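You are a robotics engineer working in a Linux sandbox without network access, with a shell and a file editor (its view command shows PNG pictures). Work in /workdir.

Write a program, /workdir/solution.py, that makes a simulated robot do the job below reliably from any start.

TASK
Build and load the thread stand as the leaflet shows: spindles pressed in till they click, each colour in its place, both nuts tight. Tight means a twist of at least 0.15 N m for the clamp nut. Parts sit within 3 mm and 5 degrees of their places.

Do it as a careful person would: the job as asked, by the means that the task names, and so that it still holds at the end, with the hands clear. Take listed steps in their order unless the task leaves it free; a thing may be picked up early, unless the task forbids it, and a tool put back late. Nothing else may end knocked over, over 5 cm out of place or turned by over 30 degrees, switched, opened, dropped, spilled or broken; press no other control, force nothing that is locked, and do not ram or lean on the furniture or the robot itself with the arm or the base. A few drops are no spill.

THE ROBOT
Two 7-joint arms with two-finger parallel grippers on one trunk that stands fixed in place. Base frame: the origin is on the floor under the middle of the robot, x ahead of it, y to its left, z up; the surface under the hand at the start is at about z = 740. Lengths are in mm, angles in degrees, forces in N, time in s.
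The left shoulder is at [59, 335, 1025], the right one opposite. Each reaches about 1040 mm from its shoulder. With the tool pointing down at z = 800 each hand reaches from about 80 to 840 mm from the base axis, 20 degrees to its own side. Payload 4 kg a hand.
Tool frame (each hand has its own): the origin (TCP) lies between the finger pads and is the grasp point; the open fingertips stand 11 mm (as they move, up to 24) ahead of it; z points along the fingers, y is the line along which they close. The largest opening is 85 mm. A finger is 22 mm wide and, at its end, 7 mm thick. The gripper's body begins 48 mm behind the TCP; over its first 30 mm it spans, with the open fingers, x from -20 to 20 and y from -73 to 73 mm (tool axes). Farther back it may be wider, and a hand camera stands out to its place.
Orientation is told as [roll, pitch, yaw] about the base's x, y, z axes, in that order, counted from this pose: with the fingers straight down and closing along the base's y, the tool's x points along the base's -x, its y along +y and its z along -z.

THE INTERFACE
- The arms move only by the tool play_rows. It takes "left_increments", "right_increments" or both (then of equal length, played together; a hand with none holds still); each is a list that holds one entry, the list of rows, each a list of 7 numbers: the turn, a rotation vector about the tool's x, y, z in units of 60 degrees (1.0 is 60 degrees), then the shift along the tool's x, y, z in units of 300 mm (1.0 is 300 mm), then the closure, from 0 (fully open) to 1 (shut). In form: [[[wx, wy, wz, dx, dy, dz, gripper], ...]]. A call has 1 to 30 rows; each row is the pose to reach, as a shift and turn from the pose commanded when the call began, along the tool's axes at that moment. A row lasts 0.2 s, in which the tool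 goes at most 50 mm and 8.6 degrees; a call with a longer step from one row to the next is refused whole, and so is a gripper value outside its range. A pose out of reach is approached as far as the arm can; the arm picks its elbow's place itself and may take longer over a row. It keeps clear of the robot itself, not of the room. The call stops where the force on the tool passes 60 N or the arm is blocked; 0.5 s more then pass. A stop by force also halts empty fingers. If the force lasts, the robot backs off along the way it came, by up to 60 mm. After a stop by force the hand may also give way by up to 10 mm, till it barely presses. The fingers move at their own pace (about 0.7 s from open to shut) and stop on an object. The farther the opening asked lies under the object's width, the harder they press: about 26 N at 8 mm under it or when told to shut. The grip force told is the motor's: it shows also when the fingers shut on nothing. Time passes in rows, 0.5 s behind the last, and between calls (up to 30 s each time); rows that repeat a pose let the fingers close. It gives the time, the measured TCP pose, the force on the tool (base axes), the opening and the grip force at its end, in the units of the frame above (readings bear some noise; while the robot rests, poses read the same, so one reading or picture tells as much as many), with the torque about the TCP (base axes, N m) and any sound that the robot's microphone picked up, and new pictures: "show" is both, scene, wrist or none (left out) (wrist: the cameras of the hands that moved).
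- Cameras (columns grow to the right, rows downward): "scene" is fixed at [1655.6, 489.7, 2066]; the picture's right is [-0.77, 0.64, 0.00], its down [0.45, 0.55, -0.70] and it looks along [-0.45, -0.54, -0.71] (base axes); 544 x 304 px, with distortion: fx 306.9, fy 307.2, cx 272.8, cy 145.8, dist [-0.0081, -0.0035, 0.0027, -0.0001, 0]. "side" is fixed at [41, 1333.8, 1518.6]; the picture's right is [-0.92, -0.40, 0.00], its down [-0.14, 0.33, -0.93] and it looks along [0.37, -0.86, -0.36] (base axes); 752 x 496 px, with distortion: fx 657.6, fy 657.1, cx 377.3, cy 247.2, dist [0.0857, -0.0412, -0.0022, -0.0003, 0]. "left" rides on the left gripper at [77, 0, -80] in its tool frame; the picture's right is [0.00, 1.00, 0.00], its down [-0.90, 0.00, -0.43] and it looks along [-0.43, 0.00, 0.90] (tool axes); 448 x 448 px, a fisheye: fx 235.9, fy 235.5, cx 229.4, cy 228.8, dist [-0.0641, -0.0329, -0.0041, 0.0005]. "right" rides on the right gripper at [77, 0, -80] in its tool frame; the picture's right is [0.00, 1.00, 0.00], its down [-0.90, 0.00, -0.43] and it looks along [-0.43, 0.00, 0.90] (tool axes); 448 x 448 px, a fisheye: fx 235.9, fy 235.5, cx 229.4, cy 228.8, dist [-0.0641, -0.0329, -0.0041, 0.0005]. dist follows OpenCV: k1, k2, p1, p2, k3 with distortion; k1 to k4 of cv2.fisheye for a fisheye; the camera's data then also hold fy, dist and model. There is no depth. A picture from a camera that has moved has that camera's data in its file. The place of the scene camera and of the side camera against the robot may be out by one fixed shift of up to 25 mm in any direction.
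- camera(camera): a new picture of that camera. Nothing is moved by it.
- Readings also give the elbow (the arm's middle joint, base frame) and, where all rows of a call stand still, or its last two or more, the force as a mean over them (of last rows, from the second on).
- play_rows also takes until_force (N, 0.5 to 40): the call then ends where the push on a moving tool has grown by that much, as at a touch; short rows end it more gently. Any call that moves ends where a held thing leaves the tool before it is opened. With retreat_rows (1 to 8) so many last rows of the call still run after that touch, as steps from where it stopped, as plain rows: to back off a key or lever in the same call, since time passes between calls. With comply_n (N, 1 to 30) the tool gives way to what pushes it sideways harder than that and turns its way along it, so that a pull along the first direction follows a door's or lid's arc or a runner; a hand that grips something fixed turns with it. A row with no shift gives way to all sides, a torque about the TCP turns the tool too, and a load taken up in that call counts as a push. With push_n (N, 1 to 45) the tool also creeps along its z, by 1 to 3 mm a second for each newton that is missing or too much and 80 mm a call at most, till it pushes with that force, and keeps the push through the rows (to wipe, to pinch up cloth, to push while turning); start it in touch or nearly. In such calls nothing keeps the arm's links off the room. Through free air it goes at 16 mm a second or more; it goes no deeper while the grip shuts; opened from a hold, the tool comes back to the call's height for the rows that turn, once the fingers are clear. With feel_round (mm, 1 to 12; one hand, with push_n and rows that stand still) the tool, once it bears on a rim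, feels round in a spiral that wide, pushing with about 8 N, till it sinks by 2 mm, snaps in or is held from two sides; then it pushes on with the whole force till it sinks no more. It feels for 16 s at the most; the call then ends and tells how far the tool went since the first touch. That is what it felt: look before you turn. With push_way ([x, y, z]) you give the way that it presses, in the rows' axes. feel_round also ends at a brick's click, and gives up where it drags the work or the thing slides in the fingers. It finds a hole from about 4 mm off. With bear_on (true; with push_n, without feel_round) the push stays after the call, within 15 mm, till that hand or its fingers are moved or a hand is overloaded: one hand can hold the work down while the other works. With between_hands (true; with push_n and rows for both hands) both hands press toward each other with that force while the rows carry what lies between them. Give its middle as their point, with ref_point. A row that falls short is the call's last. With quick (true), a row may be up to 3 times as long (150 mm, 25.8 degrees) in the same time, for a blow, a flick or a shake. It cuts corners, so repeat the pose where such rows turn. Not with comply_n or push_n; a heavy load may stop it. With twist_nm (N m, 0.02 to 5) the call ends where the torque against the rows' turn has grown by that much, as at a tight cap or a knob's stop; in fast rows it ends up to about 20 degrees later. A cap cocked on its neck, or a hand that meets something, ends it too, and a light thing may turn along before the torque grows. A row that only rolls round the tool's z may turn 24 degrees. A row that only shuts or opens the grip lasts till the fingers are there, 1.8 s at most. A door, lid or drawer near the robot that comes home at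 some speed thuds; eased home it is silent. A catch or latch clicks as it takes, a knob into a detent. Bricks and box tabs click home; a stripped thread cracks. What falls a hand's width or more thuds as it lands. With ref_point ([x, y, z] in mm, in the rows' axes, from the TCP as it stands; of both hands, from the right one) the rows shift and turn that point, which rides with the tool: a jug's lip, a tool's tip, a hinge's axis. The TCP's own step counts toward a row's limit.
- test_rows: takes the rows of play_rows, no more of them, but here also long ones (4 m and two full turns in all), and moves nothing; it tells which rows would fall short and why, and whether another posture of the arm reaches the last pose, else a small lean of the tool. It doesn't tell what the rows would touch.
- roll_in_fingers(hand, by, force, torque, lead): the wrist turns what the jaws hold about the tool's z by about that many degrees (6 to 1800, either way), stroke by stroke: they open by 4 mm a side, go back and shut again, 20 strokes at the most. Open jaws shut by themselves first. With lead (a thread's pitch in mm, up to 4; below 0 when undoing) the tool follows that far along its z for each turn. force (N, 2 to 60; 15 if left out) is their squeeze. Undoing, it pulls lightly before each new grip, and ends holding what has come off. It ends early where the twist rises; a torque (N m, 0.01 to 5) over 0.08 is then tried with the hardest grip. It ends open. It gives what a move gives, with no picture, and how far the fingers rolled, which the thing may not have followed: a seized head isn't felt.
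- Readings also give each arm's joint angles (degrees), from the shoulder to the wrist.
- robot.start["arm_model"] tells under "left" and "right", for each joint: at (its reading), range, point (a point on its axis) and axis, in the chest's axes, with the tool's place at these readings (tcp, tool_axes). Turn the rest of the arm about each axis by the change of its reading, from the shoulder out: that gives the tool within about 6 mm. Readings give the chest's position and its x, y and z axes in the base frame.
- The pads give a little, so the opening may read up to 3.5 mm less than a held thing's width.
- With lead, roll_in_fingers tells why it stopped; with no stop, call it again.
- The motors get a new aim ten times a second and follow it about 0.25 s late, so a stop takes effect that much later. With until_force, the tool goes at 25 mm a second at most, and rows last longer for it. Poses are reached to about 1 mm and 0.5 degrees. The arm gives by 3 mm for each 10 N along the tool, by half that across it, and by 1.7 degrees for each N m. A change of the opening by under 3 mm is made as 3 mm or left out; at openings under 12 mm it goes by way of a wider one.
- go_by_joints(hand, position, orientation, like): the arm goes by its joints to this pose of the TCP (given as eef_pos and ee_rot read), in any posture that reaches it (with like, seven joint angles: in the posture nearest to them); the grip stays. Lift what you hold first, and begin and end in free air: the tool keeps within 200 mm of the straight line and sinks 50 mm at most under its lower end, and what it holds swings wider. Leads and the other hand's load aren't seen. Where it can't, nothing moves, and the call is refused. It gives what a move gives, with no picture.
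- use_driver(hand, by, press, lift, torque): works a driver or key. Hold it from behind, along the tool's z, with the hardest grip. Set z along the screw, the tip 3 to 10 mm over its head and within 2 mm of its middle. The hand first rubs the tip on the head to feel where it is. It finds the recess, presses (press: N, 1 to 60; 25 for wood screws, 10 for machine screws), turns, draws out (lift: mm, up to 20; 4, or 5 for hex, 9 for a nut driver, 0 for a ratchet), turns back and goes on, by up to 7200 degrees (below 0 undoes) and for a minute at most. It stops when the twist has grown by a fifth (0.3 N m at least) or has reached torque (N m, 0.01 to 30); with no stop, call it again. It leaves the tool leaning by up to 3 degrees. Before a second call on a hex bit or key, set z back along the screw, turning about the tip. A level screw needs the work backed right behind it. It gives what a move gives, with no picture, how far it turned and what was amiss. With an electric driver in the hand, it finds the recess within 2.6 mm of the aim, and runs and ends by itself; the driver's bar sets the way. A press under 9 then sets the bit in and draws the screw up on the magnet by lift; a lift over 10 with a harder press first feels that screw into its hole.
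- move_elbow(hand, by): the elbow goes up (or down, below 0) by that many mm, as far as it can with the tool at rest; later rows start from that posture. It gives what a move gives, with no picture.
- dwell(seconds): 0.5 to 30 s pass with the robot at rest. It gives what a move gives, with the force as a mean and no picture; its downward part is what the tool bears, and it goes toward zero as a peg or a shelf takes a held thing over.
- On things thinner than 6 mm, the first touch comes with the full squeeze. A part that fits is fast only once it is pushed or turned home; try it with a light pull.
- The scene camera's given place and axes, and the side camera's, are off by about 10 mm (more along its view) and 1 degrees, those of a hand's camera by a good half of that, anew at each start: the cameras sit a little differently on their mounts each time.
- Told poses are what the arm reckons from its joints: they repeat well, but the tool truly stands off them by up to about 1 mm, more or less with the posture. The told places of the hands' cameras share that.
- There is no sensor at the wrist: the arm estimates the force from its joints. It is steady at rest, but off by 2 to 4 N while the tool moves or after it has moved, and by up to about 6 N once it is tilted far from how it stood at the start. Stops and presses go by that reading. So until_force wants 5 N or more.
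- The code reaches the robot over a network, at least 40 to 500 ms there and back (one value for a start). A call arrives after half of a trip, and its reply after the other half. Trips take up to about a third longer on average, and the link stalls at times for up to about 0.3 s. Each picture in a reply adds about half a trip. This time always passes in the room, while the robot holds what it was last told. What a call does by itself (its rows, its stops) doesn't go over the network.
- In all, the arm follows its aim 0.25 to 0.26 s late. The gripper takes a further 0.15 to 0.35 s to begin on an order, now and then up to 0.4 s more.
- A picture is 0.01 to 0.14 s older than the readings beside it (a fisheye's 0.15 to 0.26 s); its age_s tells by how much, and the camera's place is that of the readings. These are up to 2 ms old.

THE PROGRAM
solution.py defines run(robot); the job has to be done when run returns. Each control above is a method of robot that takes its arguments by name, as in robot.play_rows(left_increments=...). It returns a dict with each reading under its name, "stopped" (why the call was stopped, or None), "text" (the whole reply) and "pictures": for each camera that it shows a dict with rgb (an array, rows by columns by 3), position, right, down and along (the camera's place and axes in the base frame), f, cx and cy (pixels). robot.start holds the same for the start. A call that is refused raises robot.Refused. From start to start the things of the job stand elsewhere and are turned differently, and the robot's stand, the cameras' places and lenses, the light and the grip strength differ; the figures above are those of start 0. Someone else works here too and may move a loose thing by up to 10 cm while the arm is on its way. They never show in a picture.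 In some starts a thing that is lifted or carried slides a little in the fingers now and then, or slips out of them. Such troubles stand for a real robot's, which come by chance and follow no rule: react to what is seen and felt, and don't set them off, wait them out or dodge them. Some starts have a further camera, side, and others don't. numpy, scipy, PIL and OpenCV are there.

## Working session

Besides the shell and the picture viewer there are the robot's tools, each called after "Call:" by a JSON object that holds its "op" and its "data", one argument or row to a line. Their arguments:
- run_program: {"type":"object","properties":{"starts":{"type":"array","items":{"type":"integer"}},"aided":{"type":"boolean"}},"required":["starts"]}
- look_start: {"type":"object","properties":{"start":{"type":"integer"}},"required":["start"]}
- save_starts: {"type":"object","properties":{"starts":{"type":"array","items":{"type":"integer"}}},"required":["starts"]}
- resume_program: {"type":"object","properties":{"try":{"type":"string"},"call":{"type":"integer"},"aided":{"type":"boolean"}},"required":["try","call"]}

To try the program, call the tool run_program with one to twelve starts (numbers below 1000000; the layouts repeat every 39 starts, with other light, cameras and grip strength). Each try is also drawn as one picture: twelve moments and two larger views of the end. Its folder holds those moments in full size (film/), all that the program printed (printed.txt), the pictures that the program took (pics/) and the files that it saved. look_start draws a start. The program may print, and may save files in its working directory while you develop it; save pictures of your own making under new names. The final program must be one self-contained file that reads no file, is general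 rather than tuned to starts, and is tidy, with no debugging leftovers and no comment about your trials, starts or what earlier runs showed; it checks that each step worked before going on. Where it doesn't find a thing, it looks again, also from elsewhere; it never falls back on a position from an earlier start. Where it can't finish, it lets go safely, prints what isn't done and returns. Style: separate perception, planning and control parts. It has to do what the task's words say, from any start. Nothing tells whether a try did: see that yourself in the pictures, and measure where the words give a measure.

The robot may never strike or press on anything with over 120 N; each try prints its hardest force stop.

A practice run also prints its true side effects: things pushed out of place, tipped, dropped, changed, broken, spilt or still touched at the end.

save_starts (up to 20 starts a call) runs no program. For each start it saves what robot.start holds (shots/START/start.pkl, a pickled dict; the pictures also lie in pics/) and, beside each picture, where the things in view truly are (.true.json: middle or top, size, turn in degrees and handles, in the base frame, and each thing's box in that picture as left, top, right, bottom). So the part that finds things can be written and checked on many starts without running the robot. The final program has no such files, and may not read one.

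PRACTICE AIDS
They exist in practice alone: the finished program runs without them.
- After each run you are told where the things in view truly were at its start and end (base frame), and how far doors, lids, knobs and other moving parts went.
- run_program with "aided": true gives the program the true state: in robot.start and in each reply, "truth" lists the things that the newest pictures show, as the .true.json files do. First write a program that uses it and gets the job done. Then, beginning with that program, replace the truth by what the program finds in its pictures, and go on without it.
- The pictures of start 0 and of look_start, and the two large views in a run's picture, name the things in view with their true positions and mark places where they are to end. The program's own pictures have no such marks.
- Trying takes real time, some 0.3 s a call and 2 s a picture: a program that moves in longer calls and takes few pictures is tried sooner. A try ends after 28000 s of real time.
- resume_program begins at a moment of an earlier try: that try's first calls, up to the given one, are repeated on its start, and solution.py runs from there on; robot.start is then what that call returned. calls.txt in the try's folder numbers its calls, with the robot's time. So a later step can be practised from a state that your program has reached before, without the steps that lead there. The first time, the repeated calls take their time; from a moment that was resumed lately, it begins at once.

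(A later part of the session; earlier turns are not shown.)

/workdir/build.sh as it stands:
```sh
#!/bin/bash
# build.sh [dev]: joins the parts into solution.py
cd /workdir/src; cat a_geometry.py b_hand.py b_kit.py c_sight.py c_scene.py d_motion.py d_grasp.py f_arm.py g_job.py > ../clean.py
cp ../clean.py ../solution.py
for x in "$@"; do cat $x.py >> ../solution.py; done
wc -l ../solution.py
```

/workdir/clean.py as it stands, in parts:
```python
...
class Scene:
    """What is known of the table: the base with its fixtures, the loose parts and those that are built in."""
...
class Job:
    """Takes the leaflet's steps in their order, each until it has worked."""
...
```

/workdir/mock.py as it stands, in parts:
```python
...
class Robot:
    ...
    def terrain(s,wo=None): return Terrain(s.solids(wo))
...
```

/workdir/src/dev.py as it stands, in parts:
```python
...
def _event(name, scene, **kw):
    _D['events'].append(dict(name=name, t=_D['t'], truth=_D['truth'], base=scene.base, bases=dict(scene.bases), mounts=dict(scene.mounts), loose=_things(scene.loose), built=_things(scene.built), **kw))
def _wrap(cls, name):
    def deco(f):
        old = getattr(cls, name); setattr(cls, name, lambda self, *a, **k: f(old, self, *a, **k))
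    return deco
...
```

View /workdir/runs/027_start409/film.png

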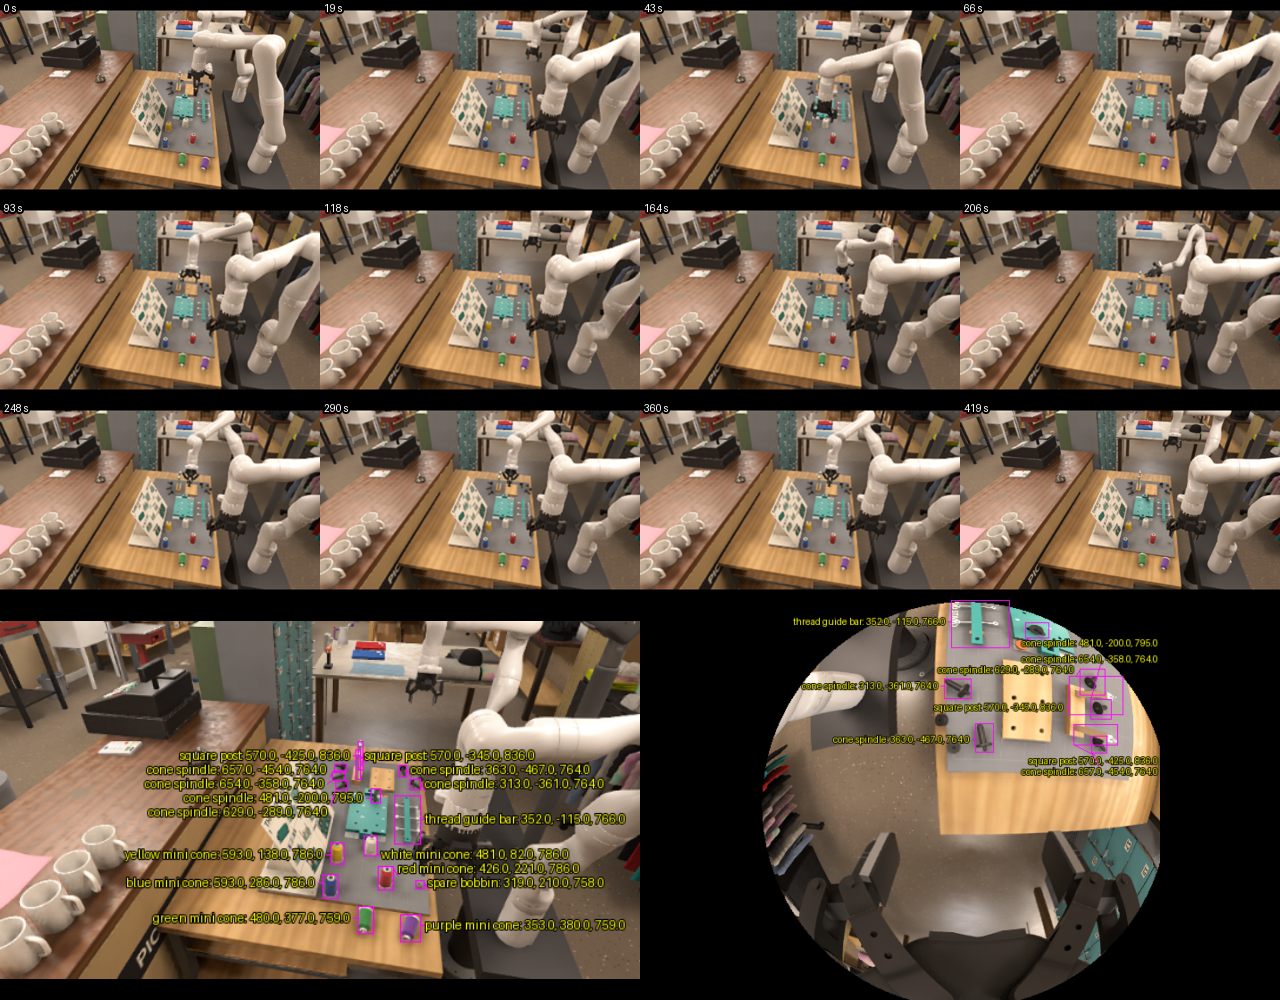

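```bash
cd /workdir && cat src/d_motion.py src/d_grasp.py
```

```text
# ======================================================================================
# Planning
# ======================================================================================

HEADROOM = 10.0


class Terrain:
    """The height of everything on the table as seen from above, in cells of a millimetre."""
    CORNER, CELLS = np.array([100, -800]), (1100, 1600)
    SKY, GRAIN = 2000.0, 0.05

    def __init__(self, solids, floor=TABLE):
        heights = np.full(self.CELLS, floor, np.float32)
        for solid in (solid for solid in solids if solid.corners()[:, 2].max() > floor):
            cells = self._cells(solid.corners())
            (x0, y0), (x1, y1) = cells.min(0), cells.max(0) + 1
            starts = grid(np.arange(x0, x1) + self.CORNER[0], np.arange(y0, y1) + self.CORNER[1], [self.SKY])
            window = heights[x0:x1, y0:y1]
            np.maximum(window, self.SKY - solid.entry(starts, -UP).reshape(window.shape), out=window)
        self._widened = {0: np.uint16(heights / self.GRAIN + 0.5)}

    def _cells(self, points):
        return np.clip((points[..., :2] - self.CORNER + 0.5).astype(int), 0, np.subtract(self.CELLS, 1))

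    def height(self, points, reach=0):
        """The greatest height within reach of each point."""
        reach = int(round(reach))
        if reach not in self._widened:
            shape = cv2.MORPH_ELLIPSE if reach < 7 else cv2.MORPH_RECT
            self._widened[reach] = cv2.dilate(self._widened[0], cv2.getStructuringElement(shape, (2 * reach + 1,) * 2))
        cells = self._cells(points)
        return self.GRAIN * self._widened[reach][cells[..., 0], cells[..., 1]]

    def room(self, poses, shape, aside=1.0):
        """How far a shape could still sink from each pose, with its side margins scaled by aside."""
        room = np.full(len(poses), np.inf)
        for points, beside, under in shape:
            for part in np.array_split(np.arange(len(poses)), 1 + len(poses) * len(points) // 200000):
                placed = points @ poses[part, :3, :3].transpose(0, 2, 1) + poses[part, None, :3, 3]
                gaps = placed[..., 2] - self.height(placed, aside * beside)
                room[part] = np.minimum(room[part], gaps.min(1) - under)
        return room


class ArmModel:
    """The kinematics of one arm, from the robot's own description of it."""
    SWIVELS, WIDEST_SWIVEL = (0, 15, 30, 45, -15, -30), 55.0
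    LOWEST_ELBOW, NEAREST, FARTHEST_ACROSS, BERTH = 1020.0, 150.0, 270.0, 145.0

    def __init__(self, start, hand):
        told = start["arm_model"][hand]
        chest = pose_of(start["chest position"], np.transpose(start["chest axes"]))
        self.side = 1 if hand == "left" else -1
        self.at, self.limits = np.array(told["at"]), np.array(told["range"])
        self.points = apply(chest, told["point"])
        self.axes = unit(np.array(told["axis"]) @ chest[:3, :3].T)
        self.tool = chest @ pose_of(told["tcp"], np.transpose(told["tool_axes"]))
        self.shoulder, elbow, wrist = self.points[[1, 3, 5]]
        self.upper, self.fore = norm(elbow - self.shoulder), norm(wrist - elbow)
        self.hand = norm(self.tool[:3, 3] - wrist)
        chain = self._chain(elbow, wrist, self.tool)
        self.signs = np.r_[1, np.sign(dot(chain[1:8], self.axes)), 1][:, None]
        self.offsets = self.at - self._twists(chain * self.signs)

    def _chain(self, elbow, wrist, tool):
        """The seven joint axes up to their signs, between a fixed and a tool-borne direction."""
        upper, fore, ahead = unit(elbow - self.shoulder), unit(wrist - elbow), tool[..., :3, 2]
        links = [X, self.axes[0], unit(cross(self.axes[0], upper)), upper,
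                 unit(cross(upper, fore)), fore, unit(cross(fore, ahead)), ahead,
                 tool[..., :3, 0]]
        return np.stack(np.broadcast_arrays(*links), axis=-2)

    @staticmethod
    def _twists(chain):
        return angle_about(chain[..., 1:8, :], chain[..., :7, :], chain[..., 2:, :])

    def forward(self, joints):
        """The tool's pose, and a point on each joint's axis and that axis."""
        motion, points, axes = np.eye(4), [], []
        for point, axis, change in zip(self.points, self.axes, joints - self.at):
            points.append(apply(motion, point))
            axes.append(motion[:3, :3] @ axis)
            motion = motion @ turn_about(point, axis, change)
        return motion @ self.tool, np.array(points), np.array(axes)

    def settle(self, joints, tool, steps=3):
        """The joints nearest to the given ones that put the tool at a pose, as the robot finds them."""
        for _ in range(steps):
            now, points, axes = self.forward(joints)
            jacobian = np.vstack([cross(axes, now[:3, 3] - points).T / 1000, axes.T])
            miss = np.r_[(tool - now)[:3, 3] / 1000, np.radians(turn_vector(tool @ inverse(now)))]
            joints = joints + np.degrees(np.linalg.pinv(jacobian) @ miss)
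        return joints

    def spare(self, joints):
        """How many degrees the tightest joint has left, before a limit or a stretched posture."""
        left = np.minimum(joints - self.limits[:, 0], self.limits[:, 1] - joints).min(-1)
        return np.minimum.reduce([left, joints[..., 3] - 12, np.abs(joints[..., 5]) - 12])

    def intrusion(self, points):
        """How far points lie within the berth that the other arm is given over its shoulder."""
        return self.BERTH - norm((points - self.shoulder * (1, -1, 1))[..., :2])

    def strain(self, joints):
        """How far the elbow has swung aside or down, or the wrist across, beyond where they are wanted."""
        elbow, wrist = self.forward(joints)[1][[3, 5]]
        swivel = self.side * angle_about(unit(wrist - self.shoulder), elbow - self.shoulder, UP)
        return max(0, abs(swivel - 7) - self.WIDEST_SWIVEL, self.LOWEST_ELBOW - elbow[2], self.intrusion(wrist))

    def can_follow(self, joints, poses):
        """Whether the arm gets through the poses within its limits, with its elbow high and clear of the other."""
        most_strain = self.strain(joints) + 1
        for pose in poses:
            before, joints = joints, self.settle(joints, pose, steps=2)
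            if (self.spare(joints) < min(3, self.spare(before) - 1) or np.abs(joints - before).max() > 40
                    or self.strain(joints) > most_strain):
                return False
        return True

    def upright(self, x, outward, z):
        """A pose on the arm's own side with the tool straight down and all joints far from their limits."""
        return pose_of((x, self.side * outward, z), turn(UP, 90 * self.side)[:3, :3] @ TOOL_DOWN)

    def excess(self, tools):
        """How much farther out the wrist would be than it can with the elbow still bent."""
        return norm(tools[:, :3, 3] - self.hand * tools[:, :3, 2] - self.shoulder) - 0.98 * (self.upper + self.fore)

    def within_reach(self, tools):
        """The poses, each leaned about its TCP by as much as it takes to keep the elbow bent."""
        tools = np.array(tools)
        for _ in range(3):
            axes = unit(cross(tools[:, :3, 2], tools[:, :3, 3] - self.shoulder))
            lean = axes * np.maximum(self.excess(tools), 0)[:, None] / self.hand
            tools[:, :3, :3] = Rotation.from_rotvec(lean).as_matrix() @ tools[:, :3, :3]
        return tools

    def postures(self, tools, swivel):
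        """Joints and elbow heights for tool poses, with the elbow swung outward by swivel."""
        wrist = tools[..., :3, 3] - self.hand * tools[..., :3, 2]
        span, line = norm(wrist - self.shoulder)[..., None], unit(wrist - self.shoulder)
        along = (self.upper ** 2 - self.fore ** 2 + span ** 2) / (2 * span)
        outward = unit(cross(UP, line))
        angle = np.radians(swivel)
        bend = np.cos(angle) * cross(line, outward) + np.sin(angle) * self.side * outward
        elbow = self.shoulder + along * line + np.sqrt(np.maximum(self.upper ** 2 - along ** 2, 1)) * bend
        joints = self._twists(self._chain(elbow, wrist, tools) * self.signs) + self.offsets
        return (joints + 180) % 360 - 180, elbow[..., 2]

    def solve(self, tools, then=(), swivels=SWIVELS):
        """For each pose the best joints and their cost, which is infinite out of reach.

        The arm must be able to go on from there to the matching poses in then.
        """
        tools = np.array([tools, *then])
        best, cost = np.zeros((tools.shape[1], 7)), np.full(tools.shape[1], np.inf)
        ends = np.vstack([tools[..., :3, 3], tools[..., :3, 3] - self.hand * tools[..., :3, 2]])
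        across = (self.side * ends[..., 1] < -self.FARTHEST_ACROSS) | (self.intrusion(ends) > -15)
        crowded = ((ends[..., 0] < self.NEAREST) | across).any(0)
        for swivel in swivels:
            joints, heights = self.postures(tools, swivel)
            spare, height = self.spare(joints).min(0), heights[0]
            value = abs(swivel - 7) / 40 + np.maximum(24 - spare, 0) / 8 + np.maximum(1140 - height, 0) / 60
            flips = np.abs(joints - joints[0]).max((0, 2)) > 60
            value[crowded | flips | (spare < 5) | (height < self.LOWEST_ELBOW + 40)] = np.inf
            better = value < cost
            best[better], cost[better] = joints[0, better], value[better]
        return best, cost


def in_steps(poses, shift=40.0, angle=7.5, roll=20.0):
    """The poses that follow the first, thinned out or filled in to steps of at most these sizes."""
    def size(start, end):
        rotation = turn_vector(inverse(start) @ end)
        is_roll = norm(rotation[:2]) < 0.02 and norm((end - start)[:3, 3]) < 3
        return max(norm((end - start)[:3, 3]) / shift, norm(rotation) / (roll if is_roll else angle))

    steps = []
    for start, end in zip(poses, poses[1:]):
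        count = max(1, int(np.ceil(size(start, end) - 1e-6)))
        steps += [blend(start, end, (i + 1) / count) for i in range(count)]
    return steps


def in_free_air(model, pose, shape, terrain, room=60.0):
    """The pose raised till the shape has so much room under it."""
    lack = max(0.0, room - terrain.room(pose[None], shape, aside=2.0)[0])
    return model.within_reach([shifted(pose, lack * UP)])[0]


def way_over(model, poses, shape, terrain):
    """The poses raised so that the shape clears the terrain, with a lift before and a descent after."""
    poses = np.array(poses)
    heights = poses[:, 2, 3]
    needed = heights - terrain.room(poses, shape, aside=2.0) + HEADROOM
    needed = np.maximum(ndimage.maximum_filter1d(needed, 3), heights)
    level = np.minimum(np.maximum.accumulate(needed), np.maximum.accumulate(needed[::-1])[::-1])
    lift, descent = (shifted(np.tile(poses[end], (4, 1, 1)), np.outer(np.arange(4) / 4 * (level - heights)[end], UP))
                     for end in (0, -1))
    way = model.within_reach([*lift[1:], *shifted(poses, np.outer(level - heights, UP)), *descent[:0:-1]])
    return [poses[0], *way, poses[-1]]


def route(model, joints, start, goal, shape, terrain, then=()):
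    """Steps that take the tool over the terrain to the goal, or None if this posture leads nowhere.

    The arm must be able to go on from there through the poses in then.
    """
    joints = model.settle(joints, start)
    ends, costs = zip(*(model.solve(goal[None], swivels=[swivel]) for swivel in model.SWIVELS))
    ends, costs = np.vstack(ends), np.concatenate(costs)
    costs += np.abs(ends - joints).max(1) / 60
    for end in ends[np.argsort(costs)[:min(3, np.isfinite(costs).sum())]]:
        end = model.settle(end, goal)
        count = max(np.abs(end - joints).max() / 2, norm((goal - start)[:3, 3]) / 8, 2)
        shares = spread(0, 1, 1 / count)
        curved = np.array([model.forward(joints + share * (end - joints))[0] for share in shares])
        curved[0], curved[-1] = start, goal
        straight = curved.copy()
        straight[:, :3, 3] = start[:3, 3] + np.outer(shares, (goal - start)[:3, 3])
        for poses in (straight, curved):
            steps = in_steps(thinned(way_over(model, poses, shape, terrain)))
            if model.can_follow(joints, steps + in_steps([goal, *then])):
                return steps
    return None


def thinned(poses):
    """As few of the poses as still keep to their path."""
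    kept, passed = [poses[0]], []
    for pose, following in zip(poses[1:], poses[2:]):
        passed.append(pose)
        line = (following - kept[-1])[:3, 3]
        aside = norm(cross(np.array(passed)[:, :3, 3] - kept[-1][:3, 3], unit(line))).max()
        if norm(line) > 40 or aside > 1.5 or norm(turn_vector(inverse(kept[-1]) @ following)) > 7.5:
            kept.append(pose)
            passed = []
    return kept + [poses[-1]]


def viewpoint(model, joints, target, distance, terrain, sight=-UP, yaws=range(0, 360, 15)):
    """A tool pose that puts the camera at a distance from the target, looking along sight if it can."""
    outward = unit((target - model.shoulder) * (1, 1, 0))
    tools, costs = [], []
    for lean, extra, yaw in grid((0, 0.2, 0.4, 0.7), (0, 50, 100), yaws):
        ahead = unit(unit(sight) + lean * outward)
        tilt = turn(unit(cross(-UP, ahead)), angle_between(-UP, ahead))
        rotation = (tilt @ turn(UP, yaw))[:3, :3] @ TOOL_DOWN
        tools.append(pose_of(target - (distance + extra) * ahead - rotation @ LENS_IN_TOOL, rotation))
        costs.append(4 * lean + extra / 40)
    tools = np.array(tools)
    ends, effort = model.solve(tools)
    costs = costs + effort + np.abs(ends - joints).max(1) / 60
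    for index in np.argsort(costs)[:np.isfinite(costs).sum()]:
        if terrain.room(tools[[index]], hand_shape(FULL_GAP), aside=2.0)[0] > HEADROOM:
            return tools[index]
    return None


BACK_OFF, HOVER, STEEPEST = 35.0, 35.0, 72.0
# Ever tighter ways to work: the room between each open finger and the thing, a scale for the side margins, a cost.
TIGHTNESS = ((7.0, 2.4, 0.0), (7.0, 1.6, 0.6), (7.0, 1.0, 1.5), (4.5, 1.0, 3.0), (3.0, 0.4, 7.0))


@lru_cache(maxsize=None)
def holds_on(kind, grip):
    """Tool poses in a kind's frame, by lean and offset, and their costs: infinite where the pads bear badly."""
    tip, along = fingertip(grip.width), spread(*grip.span, 0.5)
    lines = grid(spread(-grip.flat, grip.flat, 5), (0,), along)
    skin = apply(inverse(grip.frame), kind.skin)
    wide = np.abs(skin[:, 1]) > grip.width / 2 + 1.2
    on_pad = grid(spread(-21, 21, 3), (0,), tip - spread(-8, 26, 2))
    poses, costs = [], []
    for lean in spread(-150, 150, 10):
        pose = shifted(turn(Y, 180 + lean), lines.mean(0))
        x, _, z = (apply(inverse(pose), lines) + on_pad[:, None]).T
        bearing = ramp(np.minimum.reduce([PAD_WIDTH / 2 - np.abs(x), tip - z, z - tip + PAD_LENGTH]), 0, 4)
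        share = bearing.reshape(-1, len(along), len(on_pad)).sum(1).max(0) / min(len(along), 40)
        aside = np.abs((bearing * x).sum(0)) / (bearing.sum(0) + 0.1)
        points = apply(inverse(pose), skin) + on_pad[:, None]
< truncated lines 283-298 >
...45) ** 2 + 3 * np.abs(tools[..., 2, 1]), np.inf)


def backed_off(tool, by=BACK_OFF):
    return tool @ pose_of(-by * UP)


def room_to_work(terrain, tool, width, opening, aside):
    """How much lower the tool could be and still come in open, close on a width, open again and leave."""
    way_in = np.array([backed_off(tool, by) for by in spread(0, BACK_OFF, 18)])
    return min(terrain.room(way_in, hand_shape(opening), aside).min(),
               terrain.room(tool[None], hand_shape(width), aside)[0])


def hover_over(model, tool, terrain):
    """Where the hand, wide open, has a good look at the place where it grips."""
    hover = shifted(backed_off(tool), HOVER * UP)
    lack = max(0.0, -terrain.room(hover[None], hand_shape(FULL_GAP), aside=1.5)[0])
    return model.within_reach([shifted(hover, lack * UP)])[0]


@dataclass
class Stop:
    """One end of a move: the thing's pose there, and how wide the fingers may open."""
    pose: np.ndarray
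    opening: float


@dataclass
class Move:
    """A thing carried by one hand. The hold is the tool's pose in the thing's frame."""
    thing: Thing
    hand: str
    grip: Grip
    hold: np.ndarray
    start: Stop
    end: Stop
    cost: float = 0.0
    rest: np.ndarray = None         # where it comes to rest if it is only set down
    slide: float = 28.0             # room that is kept under it, as it may slide in the fingers

    @property
    def shape(self):
        return (*hand_shape(self.grip.width), (apply(inverse(self.hold), self.thing.kind.skin), 4.0, self.slide))

    def lack_of_room(self, stop, terrain):
        return max(0.0, -room_to_work(terrain, stop.pose @ self.hold, self.grip.width, stop.opening, aside=0.4))

    def rise(self, model, terrain):
        """How far above its end the carrying stops: with the room for sliding, as far as the arm reaches."""
        tool = self.end.pose @ self.hold
        full = max(0.0, -terrain.room(tool[None], self.shape[-1:])[0]) + 6
        rises = np.outer(spread(full, max(full - self.slide + 2, 6), 7), UP)
        return rises[np.isfinite(model.solve(np.array([shifted(tool, rise) for rise in rises]))[1]).argmax()]

    def adapt(self, terrain):
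        """Aims anew at the thing, which has been seen again. Returns whether the move still suits it."""
        aim = self.start.pose @ self.hold
        self.start.pose = self.thing.like(self.start.pose)
        change, lack = inverse(aim) @ self.start.pose @ self.hold, self.lack_of_room(self.start, terrain)
        self.hold = shifted(self.hold, lack * self.start.pose[2, :3])
        return lack < 3 and norm(change[:3, 3]) < 12 and norm(turn_vector(change)) < 10

    def close_at(self, tool):
        """Notes where the fingers truly closed; they centre the thing between them."""
        self.hold = self.hold @ pose_of(apply(inverse(self.start.pose @ self.hold), tool[:3, 3]) * (1, 0, 1))


class Reach:
    """What it costs each hand to have a thing in its fingers: by hand, site, twin, lean and offset."""

    def __init__(self, planner, width, stances, holds, is_open):
        self.terrain, self.width, self.stances = planner.terrain, width, stances
        self.tools = stances[:, :, None, None] @ holds
        costs = np.where(is_open, awkwardness(self.tools), np.inf)
        is_open, (room, aside, _) = np.isfinite(costs), TIGHTNESS[-1]
        clears = self.terrain.room(self.tools[is_open], hand_shape(width + 2 * room, coarse=True), aside) > 0
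        costs[is_open] += np.where(clears, 0, np.inf)
        is_open = np.isfinite(costs).any(-1)
        self.costs, tools = np.array([costs] * len(HANDS)), self.tools[is_open][:, 0]
        onward = [shifted(tools, (2 * planner.kind.caught + 12) * UP), backed_off(tools)]
        for model, costs in zip(planner.models, self.costs):
            effort = model.solve(tools, then=[*onward, model.within_reach(shifted(onward[1], HOVER * UP))])[1]
            costs[is_open] += (effort + planner.distrust(tools))[:, None]
        self.least, self.openings = self.costs.min(2), {}

    def best(self, hand, site, lean, offset):
        """The stop at the cheapest twin, if that has had its close check. Otherwise it gets that now."""
        site = min(site, len(self.stances) - 1)
        twin = self.costs[hand, site, :, lean, offset].argmin()
        entry, extra = (site, twin, lean, offset), np.inf
        if entry in self.openings:
            return Stop(self.stances[site, twin], self.openings[entry])
        for room, aside, cost in TIGHTNESS:
            if room_to_work(self.terrain, self.tools[entry], self.width, self.width + 2 * room, aside) > 0:
                self.openings[entry], extra = self.width + 2 * room, cost
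                break
        self.costs[(slice(None), *entry)] += extra
        self.least[:, site] = self.costs[:, site].min(1)
        return None


class Leg:
    """The ways to carry a thing in one grip between two sets of stances, each by site and twin."""
    OFFSETS = 6

    def __init__(self, planner, grip, starts, ends, axial=False, hold=None):
        self.thing, self.grip = planner.thing, grip
        holds, costs = holds_on(self.thing.kind, grip) if hold is None else (hold[None, None], np.zeros((1, 1)))
        ranks = np.where(is_axial(holds) | (not axial), costs, np.inf)
        for stances in (starts, ends):
            samples, is_open = stances[::-(-len(stances) // 8)].reshape(-1, 1, 4, 4), np.isfinite(ranks)
            ranks[is_open] += self._fingertip_costs(planner.terrain, samples @ holds[is_open]).min(0)
        chosen = np.arange(len(holds))[:, None], np.argsort(ranks, axis=1)[:, :self.OFFSETS]
        self.holds, self.costs = holds[chosen], costs[chosen] + planner.hand_costs[:, None, None, None]
        self.ends = [Reach(planner, grip.width, stances, self.holds, np.isfinite(ranks[chosen]))
                     for stances in (starts, ends)]

    def _fingertip_costs(self, terrain, tools):
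        """A quick guess at the cost of each tool pose, from the room at its fingertips alone."""
        leaning, costs = awkwardness(tools), np.full(tools.shape[:-2], np.inf)
        is_open = np.isfinite(leaning)
        for room, aside, cost in TIGHTNESS[::-2]:
            inner, outer = self.grip.width / 2, self.grip.width / 2 + room + 7.5
            tips = grid((-PAD_WIDTH / 2, PAD_WIDTH / 2), (-outer, -inner, inner, outer), [fingertip(self.grip.width)])
            is_open[is_open] = terrain.room(tools[is_open], [(tips, *FINGER_MARGINS)], aside) > 0
            costs[is_open] = leaning[is_open] + cost
        return costs

    def totals(self):
        """The costs by hand, site, lean and offset."""
        return self.ends[0].least + self.ends[1].least + self.costs

    def move(self, site):
        """The cheapest move for a site, or None if that was still to be checked."""
        totals = self.totals()[:, site]
        hand, lean, offset = np.unravel_index(totals.argmin(), totals.shape)
        stops = [reach.best(hand, site, lean, offset) for reach in self.ends]
        return Move(self.thing, HANDS[hand], self.grip, self.holds[lean, offset], *stops) if all(stops) else None


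def cheapest(moves):
    return min(filter(None, moves), key=lambda move: move.cost, default=None)


class Planner:
    """Finds how one thing gets to its place, or to a free spot on the mat."""
    DETOUR = 3.0

    def __init__(self, thing, terrain, models, hand_costs, failed=()):
        self.thing, self.kind, self.terrain, self.models = thing, thing.kind, terrain, models
        self.hand_costs = np.array(hand_costs)
        self.tried = [stop.pose @ move.hold for move in failed for stop in (move.start, move.end)]
        level = axis_pose(thing.pose[:3, 3], thing.pose[:3, 2])
        self.starts = (thing.like(level) @ self.kind.symmetries)[None]

    def distrust(self, tools):
        """Costs for the tool poses that are like those of moves that have failed."""
        return sum(2.0 * (norm(tools[:, :3, 3] - pose[:3, 3]) < 40) * (dot(tools[:, :3, :3], pose[:3, :3]).sum(1) > 2.9)
                   for pose in self.tried)

    def direct(self, place):
        """The move that takes the thing straight to its place, or None."""
        return self._first_of([self._last_leg(self.starts, place)])

    def by_detour(self, place, limit):
        """A move that sets the thing down where it is easier to take on, for a cost under the limit, or None."""
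        best = None
        for ends, rests, costs in self._sites(place[:3, 3]):
            is_halfway = self.kind.reversible and rests[0, 0, 2, 2] < 0.5
            onward = [] if is_halfway else [self._last_leg(rests, place)]
            costs = costs + self.DETOUR + 12 * is_halfway
            for grip in self.kind.grips:
                if limit > costs.min() + grip.cost + 3:
                    best = self._first_of([Leg(self, grip, self.starts, ends), *onward], costs, rests, limit) or best
                    limit = best.cost if best else limit
        return best

    def aside(self, shunned):
        """A move that sets the thing down far from the shunned points, or None."""
        return cheapest(self._first_of([Leg(self, self.kind.grips[0], self.starts, ends)], costs, rests)
                        for ends, rests, costs in self._sites(self.thing.middle, shunned))

    def as_held(self, move):
        """A move that sets the thing down in the hold that it has in another move, or None."""
        return cheapest(self._first_of([Leg(self, move.grip, ends, ends, hold=move.hold)], costs, rests)
                        for ends, rests, costs in self._sites(move.end.pose[:3, 3]))

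    def _last_leg(self, starts, place):
        ends = place @ self.kind.symmetries[:len(self.kind.symmetries) // (1 + self.kind.reversible)]
        return Leg(self, self.kind.grips[0], starts, ends[None], axial=self.kind is NUT)

    @staticmethod
    def _first_of(legs, costs=0.0, rests=None, limit=np.inf):
        """The first leg's move for the site at which the legs together cost least, or None."""
        while True:
            totals = costs + sum(leg.totals().min((0, 2, 3)) for leg in legs)
            site = totals.argmin()
            if totals[site] >= limit:
                return None
            moves = [leg.move(site) for leg in legs]
            if all(moves):
                return replace(moves[0], cost=totals[site], rest=None if rests is None else rests[site, 0])

    def _sites(self, near, shunned=()):
        """For each way to set the thing down: by site and twin where it is let go and where it rests, and costs."""
        both_ways = np.array([np.eye(4), turn(UP, 180)])
        for let_go, rest in self.kind.set_down:
            reach = norm(apply(resting(self.kind, rest, 0), self.kind.vertices)[:, :2]).max()
            spots = self._free_spots(reach + 8, near, shunned)
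            sites = [(spot, azimuth) for spot in spots for azimuth in range(0, 360, 20)]
            if sites:
                ends, rests = (np.array([shifted(resting(self.kind, tilt, azimuth), spot) @ both_ways
                                         for spot, azimuth in sites]) for tilt in (let_go, rest))
                far = np.array([norm(spot - self.thing.middle) + norm(spot - near) for spot, _ in sites])
                yield shifted(ends, UP), rests, far / 1000 + (let_go - rest) / 40

    def _free_spots(self, reach, near, shunned, count=10):
        """Spots on the mat, well apart, that are free within reach and have the most room around that."""
        spots = near * (1, 1, 0) + grid(spread(-300, 300, 13), spread(-600, 600, 15), (MAT_TOP,))
        is_free = np.abs(self.terrain.height(spots, reach) - MAT_TOP) < 1.5
        for offset in (reach + 25) * circle(8):
            is_free &= self.terrain.height(spots + offset) > MAT_TOP - 1.5
        for point in shunned:
            is_free &= norm((spots - point)[:, :2]) > 200
        room = -sum(np.sqrt(np.abs(self.terrain.height(spots, reach + more) - MAT_TOP)) for more in (20, 45, 80)) / 8
        upright = shifted(np.tile(pose_of(rotation=TOOL_DOWN), (len(spots), 1, 1)), spots + 30 * UP)
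        is_free &= np.any([model.excess(upright) < -30 for model in self.models], axis=0)
        merit, chosen = np.where(is_free, room - norm(spots - near) / 200, -np.inf), []
        while len(chosen) < count and np.isfinite(merit.max()):
            chosen.append(spots[merit.argmax()])
            merit[norm(spots - chosen[-1]) < 85] = -np.inf
        return chosen


class Tactics:
    """Chooses the moves for one step from what the scene knows, and other ones after setbacks."""
    EASY, EASY_DETOUR, TOO_TIGHT = 8.0, 11.0, 16.0

    def __init__(self, scene, models):
        self.scene, self.models = scene, models
        self.failed = []        # the moves that have not worked

    def _planner(self, thing, hand_costs, without=()):
        terrain = Terrain(self.scene.solids(thing, *without))
        return Planner(thing, terrain, self.models, hand_costs, self.failed)

    def _best(self, things, place, hand_costs, without=()):
        best = cheapest(self._planner(thing, hand_costs, without).direct(place) for thing in things)
        for thing in things:
            cost = best.cost if best else np.inf
            if cost > (self.EASY if best and best.rest is None else self.EASY_DETOUR):
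                best = self._planner(thing, hand_costs, without).by_detour(place, cost) or best
        return best

    def _crowding(self, thing):
        """The loose parts that are nearer to a thing than they are high, the worst first."""
        def room(other):
            return norm((other.middle - thing.middle)[:2]) - 2 * (other.middle[2] - MAT_TOP)

        return sorted((other for other in self.scene.loose if other is not thing and room(other) < 25), key=room)

    def next_move(self, things, place, busy_hand):
        """The move that brings one of the things nearer to a place, or that makes room for it, or None."""
        hand_costs = [0.5 * (hand != busy_hand) + sum(move.hand == hand for move in self.failed[1:]) for hand in HANDS]
        things = [thing for thing in things if self.scene.is_on_base(thing)] or things
        best = self._best(things, place, hand_costs)
        cost, thing = (best.cost, best.thing) if best else (np.inf, things[0])
        crowding = self._crowding(thing)
        if crowding and cost > self.TOO_TIGHT + len(self.failed) / 2:
            eased = self._best([thing], place, hand_costs, without=crowding)
            if eased and eased.cost < cost - 4:
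                return self._planner(crowding[0], hand_costs).aside([thing.middle, self.scene.base[:3, 3]]) or best
        return best

    def way_to_drop_off(self, move):
        """How the hand gets rid of what it holds in a move: on a free spot, or else where it came from."""
        way = self._planner(move.thing, [0 if hand == move.hand else np.inf for hand in HANDS]).as_held(move)
        return replace(way or replace(move, end=move.start, rest=move.start.pose), slide=55.0)
```

```bash
cd /workdir && cat src/dev.py; ls src; cat lg.sh; grep -h "go_by_joints" runs/02[0-6]_*/log.txt | grep -i "refus" | cut -c1-400 | sed 's/^ *[0-9.]* *//' | sort | uniq -c | sort -rn | head -20
```

```text
# ---- development hooks (not part of the final program)
import pickle as _pickle, time as _time, traceback as _tb
_log = open('log.txt', 'w'); _D = dict(views=[], events=[], truth=None, t=0.0, t0=_time.time())
def _f(a, n=1): return str(np.round(np.asarray(a, float), n).tolist()).replace(' ', '')
def log(*a):
    _log.write('%6.1f ' % _D['t'] + ' '.join(map(str, a)) + '\n'); _log.flush()
_print = print
def print(*a):
    log('!!', *a); _print('%.0f' % _D['t'], *[str(x)[:150] for x in a])
_NAMES = {'spindle': 'cone spindle', 'bobbin': 'spare bobbin', 'nut': 'clamp nut', 'guide bar': 'thread guide bar', 'post': 'square post'}
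def _true(thing, truth=None):
    n = _NAMES.get(thing.kind.name, thing.kind.name.replace('cone', 'mini cone'))
    T = [t for t in (truth or _D['truth'] or []) if t['name'] == n]
    if not T: return 'no truth'
    t = min(T, key=lambda t: norm(thing.middle - t['centre']))
    return 'true-seen %s tilt %s/%.0f' % (_f(np.array(t['centre']) - thing.middle), t['tilt'], thing.tilt)
def _save():
    _pickle.dump(dict(views=_D['views'], events=_D['events']), open('dev.pkl', 'wb'))
def _things(ts): return [(t.kind.name, t.pose.copy(), float(t.support)) for t in ts]
def _event(name, scene, **kw):
    _D['events'].append(dict(name=name, t=_D['t'], truth=_D['truth'], base=scene.base, bases=dict(scene.bases), mounts=dict(scene.mounts), loose=_things(scene.loose), built=_things(scene.built), **kw))
def _wrap(cls, name):
    def deco(f):
        old = getattr(cls, name); setattr(cls, name, lambda self, *a, **k: f(old, self, *a, **k))
    return deco
class _Robot:
    def __init__(s, r): s.r = r; s.start = r.start; s.Refused = r.Refused
    def __getattr__(s, name):
        def call(**kw):
            o = getattr(s.r, name)(**kw)
            if o.get('truth'): _D['truth'] = o['truth']
            if 'time' in o: _D['t'] = o['time']
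            if name != 'camera':
                h = kw.get('hand') or ('left' if 'left_increments' in kw else 'right')
                rows = kw.get(h + '_increments', [[]])[0]; opt = {k: v for k, v in kw.items() if 'increments' not in k and k not in ('push_way', 'position', 'orientation', 'like', 'hand')}
                extra = [l[:160] for l in o['text'].split('\n') if l and not l.startswith(('left_', 'right_', 'time', 'chest')) and 'joints allow' not in l]
                log('    >', name[:4], h[0], len(rows), opt or '', _f(o[h + '_eef_pos']), _f(o[h + '_ee_rot'], 0), 'F', _f(o[h + '_wrist_force'], 0), 'gap', o[h + '_finger_gap'], 'E%s' % _f(o.get(h + '_elbow', 0), 0).replace('.0', '') if len(rows) > 9 or not rows else '', extra or '')
            return o
        return call
@_wrap(Scene, 'view')
def _(old, self, picture, hand, tool, gap):
    v = old(self, picture, hand, tool, gap); v.n = len(_D['views'])
    p = {k: picture[k] for k in ('position', 'right', 'down', 'along', 'f', 'fy', 'cx', 'cy', 'dist')}
    p['png'] = cv2.imencode('.png', np.ascontiguousarray(picture['rgb']))[1]
    _D['views'].append(dict(pic=p, hand=hand, tool=tool, gap=gap, t=_D['t'], truth=_D['truth'])); return v
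@_wrap(Scene, 'find_base')
def _(old, self, views):
    r = old(self, views); log('base', r and _f(self.base[:3, 3])); return r
@_wrap(Scene, 'calibrate')
def _(old, self, hand, views):
    r = old(self, hand, views); log('calibrate', hand, r and (_f(self.bases[hand][:3, 3]), _f(angle_about(UP, X, self.bases[hand][:3, 0]), 2), _f(self.mounts[hand]))); return r
@_wrap(Scene, 'follow_base')
def _(old, self, views):
    b = self.base; old(self, views); log('follow base', _f((self.base - b)[:3, 3]))
@_wrap(Scene, 'find_parts')
def _(old, self, views, kinds, centre, half, shunned=()):
    _event('search', self, views=[v.n for v in views], kinds=[k.name for k in kinds], centre=centre, half=half, least=0)
    lack = [k.name for k in kinds if self.lacking(k)]
    t = _time.time(); r = old(self, views, kinds, centre, half, shunned); log('search', lack if len(lack) < 5 else len(lack), _f(centre, 0), _f(half, 0), 'views', views[0].n if views else '', len(views), '%.0fs' % (_time.time() - t))
    T = sum((_D['views'][v.n]['truth'] or [] for v in views), [])
    for th in r: log('  found', th.kind.name, _f(th.middle, 0), '%.2f' % th.support, 'tilt %.0f' % th.tilt, _true(th, T))
    _save(); return r
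@_wrap(Scene, 'recheck')
def _(old, self, thing, view):
    _event('recheck', self, index=self.loose.index(thing), views=[view.n], earlier=[v.n for v in thing.views]); m = thing.middle
    r = old(self, thing, view); log('recheck', r, thing.kind.name, 'view', view.n, '%.2f' % thing.support, 'moved', _f(thing.middle - m), _true(thing)); return r
@_wrap(Scene, 'shows_in_place')
def _(old, self, thing, views):
    _event('in_place', self, index=self.built.index(thing) if thing in self.built else None, views=[v.n for v in views])
    r = old(self, thing, views); log('in place', r, 'view', views[0].n, _true(thing)); _save(); return r
_hold_in = hold_in
def hold_in(view, kind, hold):
    _event('hold', _D['scene'], views=[view.n], kind=kind.name, hold=hold)
    r = _hold_in(view, kind, hold); a, b = (Thing(kind, view.tool @ inverse(h)) for h in (hold, hold if r is None else r))
    log('hold view', view.n, 'NONE' if r is None else 'change', _f(b.middle - a.middle), '%.1f' % angle_between(a.pose[:3, 2], b.pose[:3, 2]), _true(b)); return r
def _tell(what, m, t):
    tilt = lambda p: '%.0f' % angle_between((p.pose @ m.hold)[:3, 2], -UP)
    log('PLAN', what, m.thing.kind.name, m.hand, 'direct' if m.rest is None else 'detour to %s tilt %.0f' % (_f(m.end.pose[:3, 3], 0), angle_between(m.end.pose[:3, 2], UP)), 'cost %.1f' % m.cost, 'from', _f(m.thing.middle, 0), 'tilt %.0f' % m.thing.tilt, 'tool', tilt(m.start), tilt(m.end), 'hold', _f(m.hold[:3, 3]), 'w', m.grip.width, m.start.opening, m.end.opening, '%.1fs' % (_time.time() - t), 'real %.0f' % (_time.time() - _D['t0']))
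@_wrap(Job, 'plan')
def _(old, self, step):
    _D['scene'] = self.scene; _event('plan', self.scene, step=step.name, busy=self.lookout.out[0]); t = _time.time(); m = old(self, step)
    _tell(step.name + ':', m, t); return m
@_wrap(Tactics, 'way_to_drop_off')
def _(old, self, move):
    t = _time.time(); m = old(self, move); _tell('DROP OFF', m, t); return m
@_wrap(Job, 'height')
def _(old, self, move):
    r = old(self, move); log('height %.1f' % r); return r
_run = run
def run(robot):
    try: _run(_Robot(robot))
    except Exception: log(_tb.format_exc()); _print(_tb.format_exc()[-600:])
    log('END real %.0f' % (_time.time() - _D['t0'])); _save()
import ctypes as _ct
try: _ct.CDLL('libc.so.6').mallopt(-3, 1500000)
except Exception: pass
a_geometry.py
b_hand.py
b_kit.py
c_scene.py
c_sight.py
d_grasp.py
d_motion.py
dev.py
f_arm.py
g_job.py
#!/bin/bash
# lg.sh start from to [width] [run]: the log between two times, shortened
d=$(ls -d /workdir/runs/${5:-*}_start$1 | tail -1)
awk -v a=$2 -v b=$3 '$1>=a && $1<=b' $d/log.txt | sed "s/; the commanded.*//; s/stopped in row/row/; s/(right hand)//; s/(left hand)//; s/the force on the tool changed by as much as was asked/TOUCH/; s/{'until_force'/{uf/; s/ real [0-9]*//; s/\.0\b//g; s/the [a-z]* tool went since the first touch/went/; s/'//g; s/  */ /g; s/> play //; s/hardest press of base, trunk or arm so far/hp/; s/it sank and bears again, or is held from two sides/SANK/" | cut -c1-${4:-170}
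```

```bash
cd /workdir && cat > src/dev2.py <<'EOF'

# ---- trace of the posture changes; stops early
@_wrap(Arm, '_call')
def _(old, self, control, **kw):
    try: old(self, control, **kw)
    except Setback as s:
        log('REFUSED', control, {k: _f(v, 0) for k, v in kw.items() if k in ('position', 'orientation', 'like')}, str(s)); raise
    if control != 'play_rows': log('   joints', _f(self.joints, 0))
@_wrap(Arm, '_go')
def _(old, self, goal, shape, terrain, then=()):
    _event('go', _D.get('scene') or Scene(), hand=self.hand, joints=self.joints, pose=self.pose, goal=goal, shape=shape, then=then, heights=cv2.imencode('.png', terrain._widened[0])[1])
    log('GO', _f(self.joints, 0), '->', _f(goal[:3, 3], 0))
    r = old(self, goal, shape, terrain, then); log('GO', r); return r
_pickle.dump({k: v for k, v in {}.items()}, open('none.pkl', 'wb'))
Job.MOVES = 2
_init = Job.__init__
def _new(self, robot):
    _init(self, robot); self.steps = self.steps[:1]
    _pickle.dump({k: robot.start[k] for k in ('arm_model', 'chest position', 'chest axes')}, open('arm.pkl', 'wb'))
Job.__init__ = _new
EOF
./build.sh dev dev2
```

```text
2329 ../solution.py
```

Call:
{"op": "run_program", "data": {
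  "starts": [409],
  "aided": true
}}

```text
start 409: the program ran to its end; ended at 220 s after 73 calls; force stops 0; side effects: none; picture: runs/028_start409/film.png
truly, at the start (base frame, mm): red mini cone middle [426.0, 221.0, 786.0], turned 11.0 degrees; yellow mini cone middle [593.0, 138.0, 786.0], turned 81.0 degrees; blue mini cone middle [593.0, 286.0, 786.0], turned 37.0 degrees; green mini cone middle [480.0, 377.0, 759.0], turned 176.0 degrees; white mini cone middle [481.0, 82.0, 786.0], turned 12.0 degrees; purple mini cone middle [353.0, 380.0, 759.0], turned -3.0 degrees; square post middle [570.0, -345.0, 836.0], turned -90.0 degrees; square post middle [570.0, -425.0, 836.0], turned -90.0 degrees; thread guide bar middle [352.0, -115.0, 766.0], turned -90.0 degrees; spare bobbin middle [319.0, 210.0, 758.0], turned 115.0 degrees; cone spindle middle [363.0, -467.0, 764.0], turned -168.0 degrees; cone spindle middle [657.0, -454.0, 764.0], turned 59.0 degrees; cone spindle middle [654.0, -358.0, 764.0], turned 108.0 degrees; cone spindle middle [560.0, -525.0, 764.0], turned -81.0 degrees; cone spindle middle [629.0, -289.0, 764.0], turned 133.0 degrees; cone spindle middle [313.0, -361.0, 764.0], turned -125.0 degrees
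truly, at the end (base frame, mm): red mini cone middle [426.0, 221.0, 786.0], turned 11.0 degrees; yellow mini cone middle [593.0, 138.0, 786.0], turned 81.0 degrees; blue mini cone middle [593.0, 286.0, 786.0], turned 37.0 degrees; green mini cone middle [480.0, 377.0, 759.0], turned 176.0 degrees; white mini cone middle [481.0, 82.0, 786.0], turned 12.0 degrees; purple mini cone middle [353.0, 380.0, 759.0], turned -3.0 degrees; square post middle [570.0, -345.0, 836.0], turned -90.0 degrees; square post middle [570.0, -425.0, 836.0], turned -90.0 degrees; thread guide bar middle [352.0, -115.0, 766.0], turned -90.0 degrees; spare bobbin middle [319.0, 210.0, 758.0], turned 115.0 degrees; cone spindle middle [363.0, -467.0, 764.0], turned -168.0 degrees; cone spindle middle [657.0, -454.0, 764.0], turned 59.0 degrees; cone spindle middle [654.0, -358.0, 764.0], turned 108.0 degrees; cone spindle middle [560.0, -525.0, 764.0], turned -81.0 degrees; cone spindle middle [629.0, -289.0, 764.0], turned 133.0 degrees; cone spindle middle [313.0, -361.0, 764.0], turned -125.0 degrees
202 Setback with spindle 1: the right hand does not reach there
216 Setback with spindle 1: the right hand does not reach there
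216 Stopped: no way has been found to fit spindle 1. Not done: spindle 1.
```

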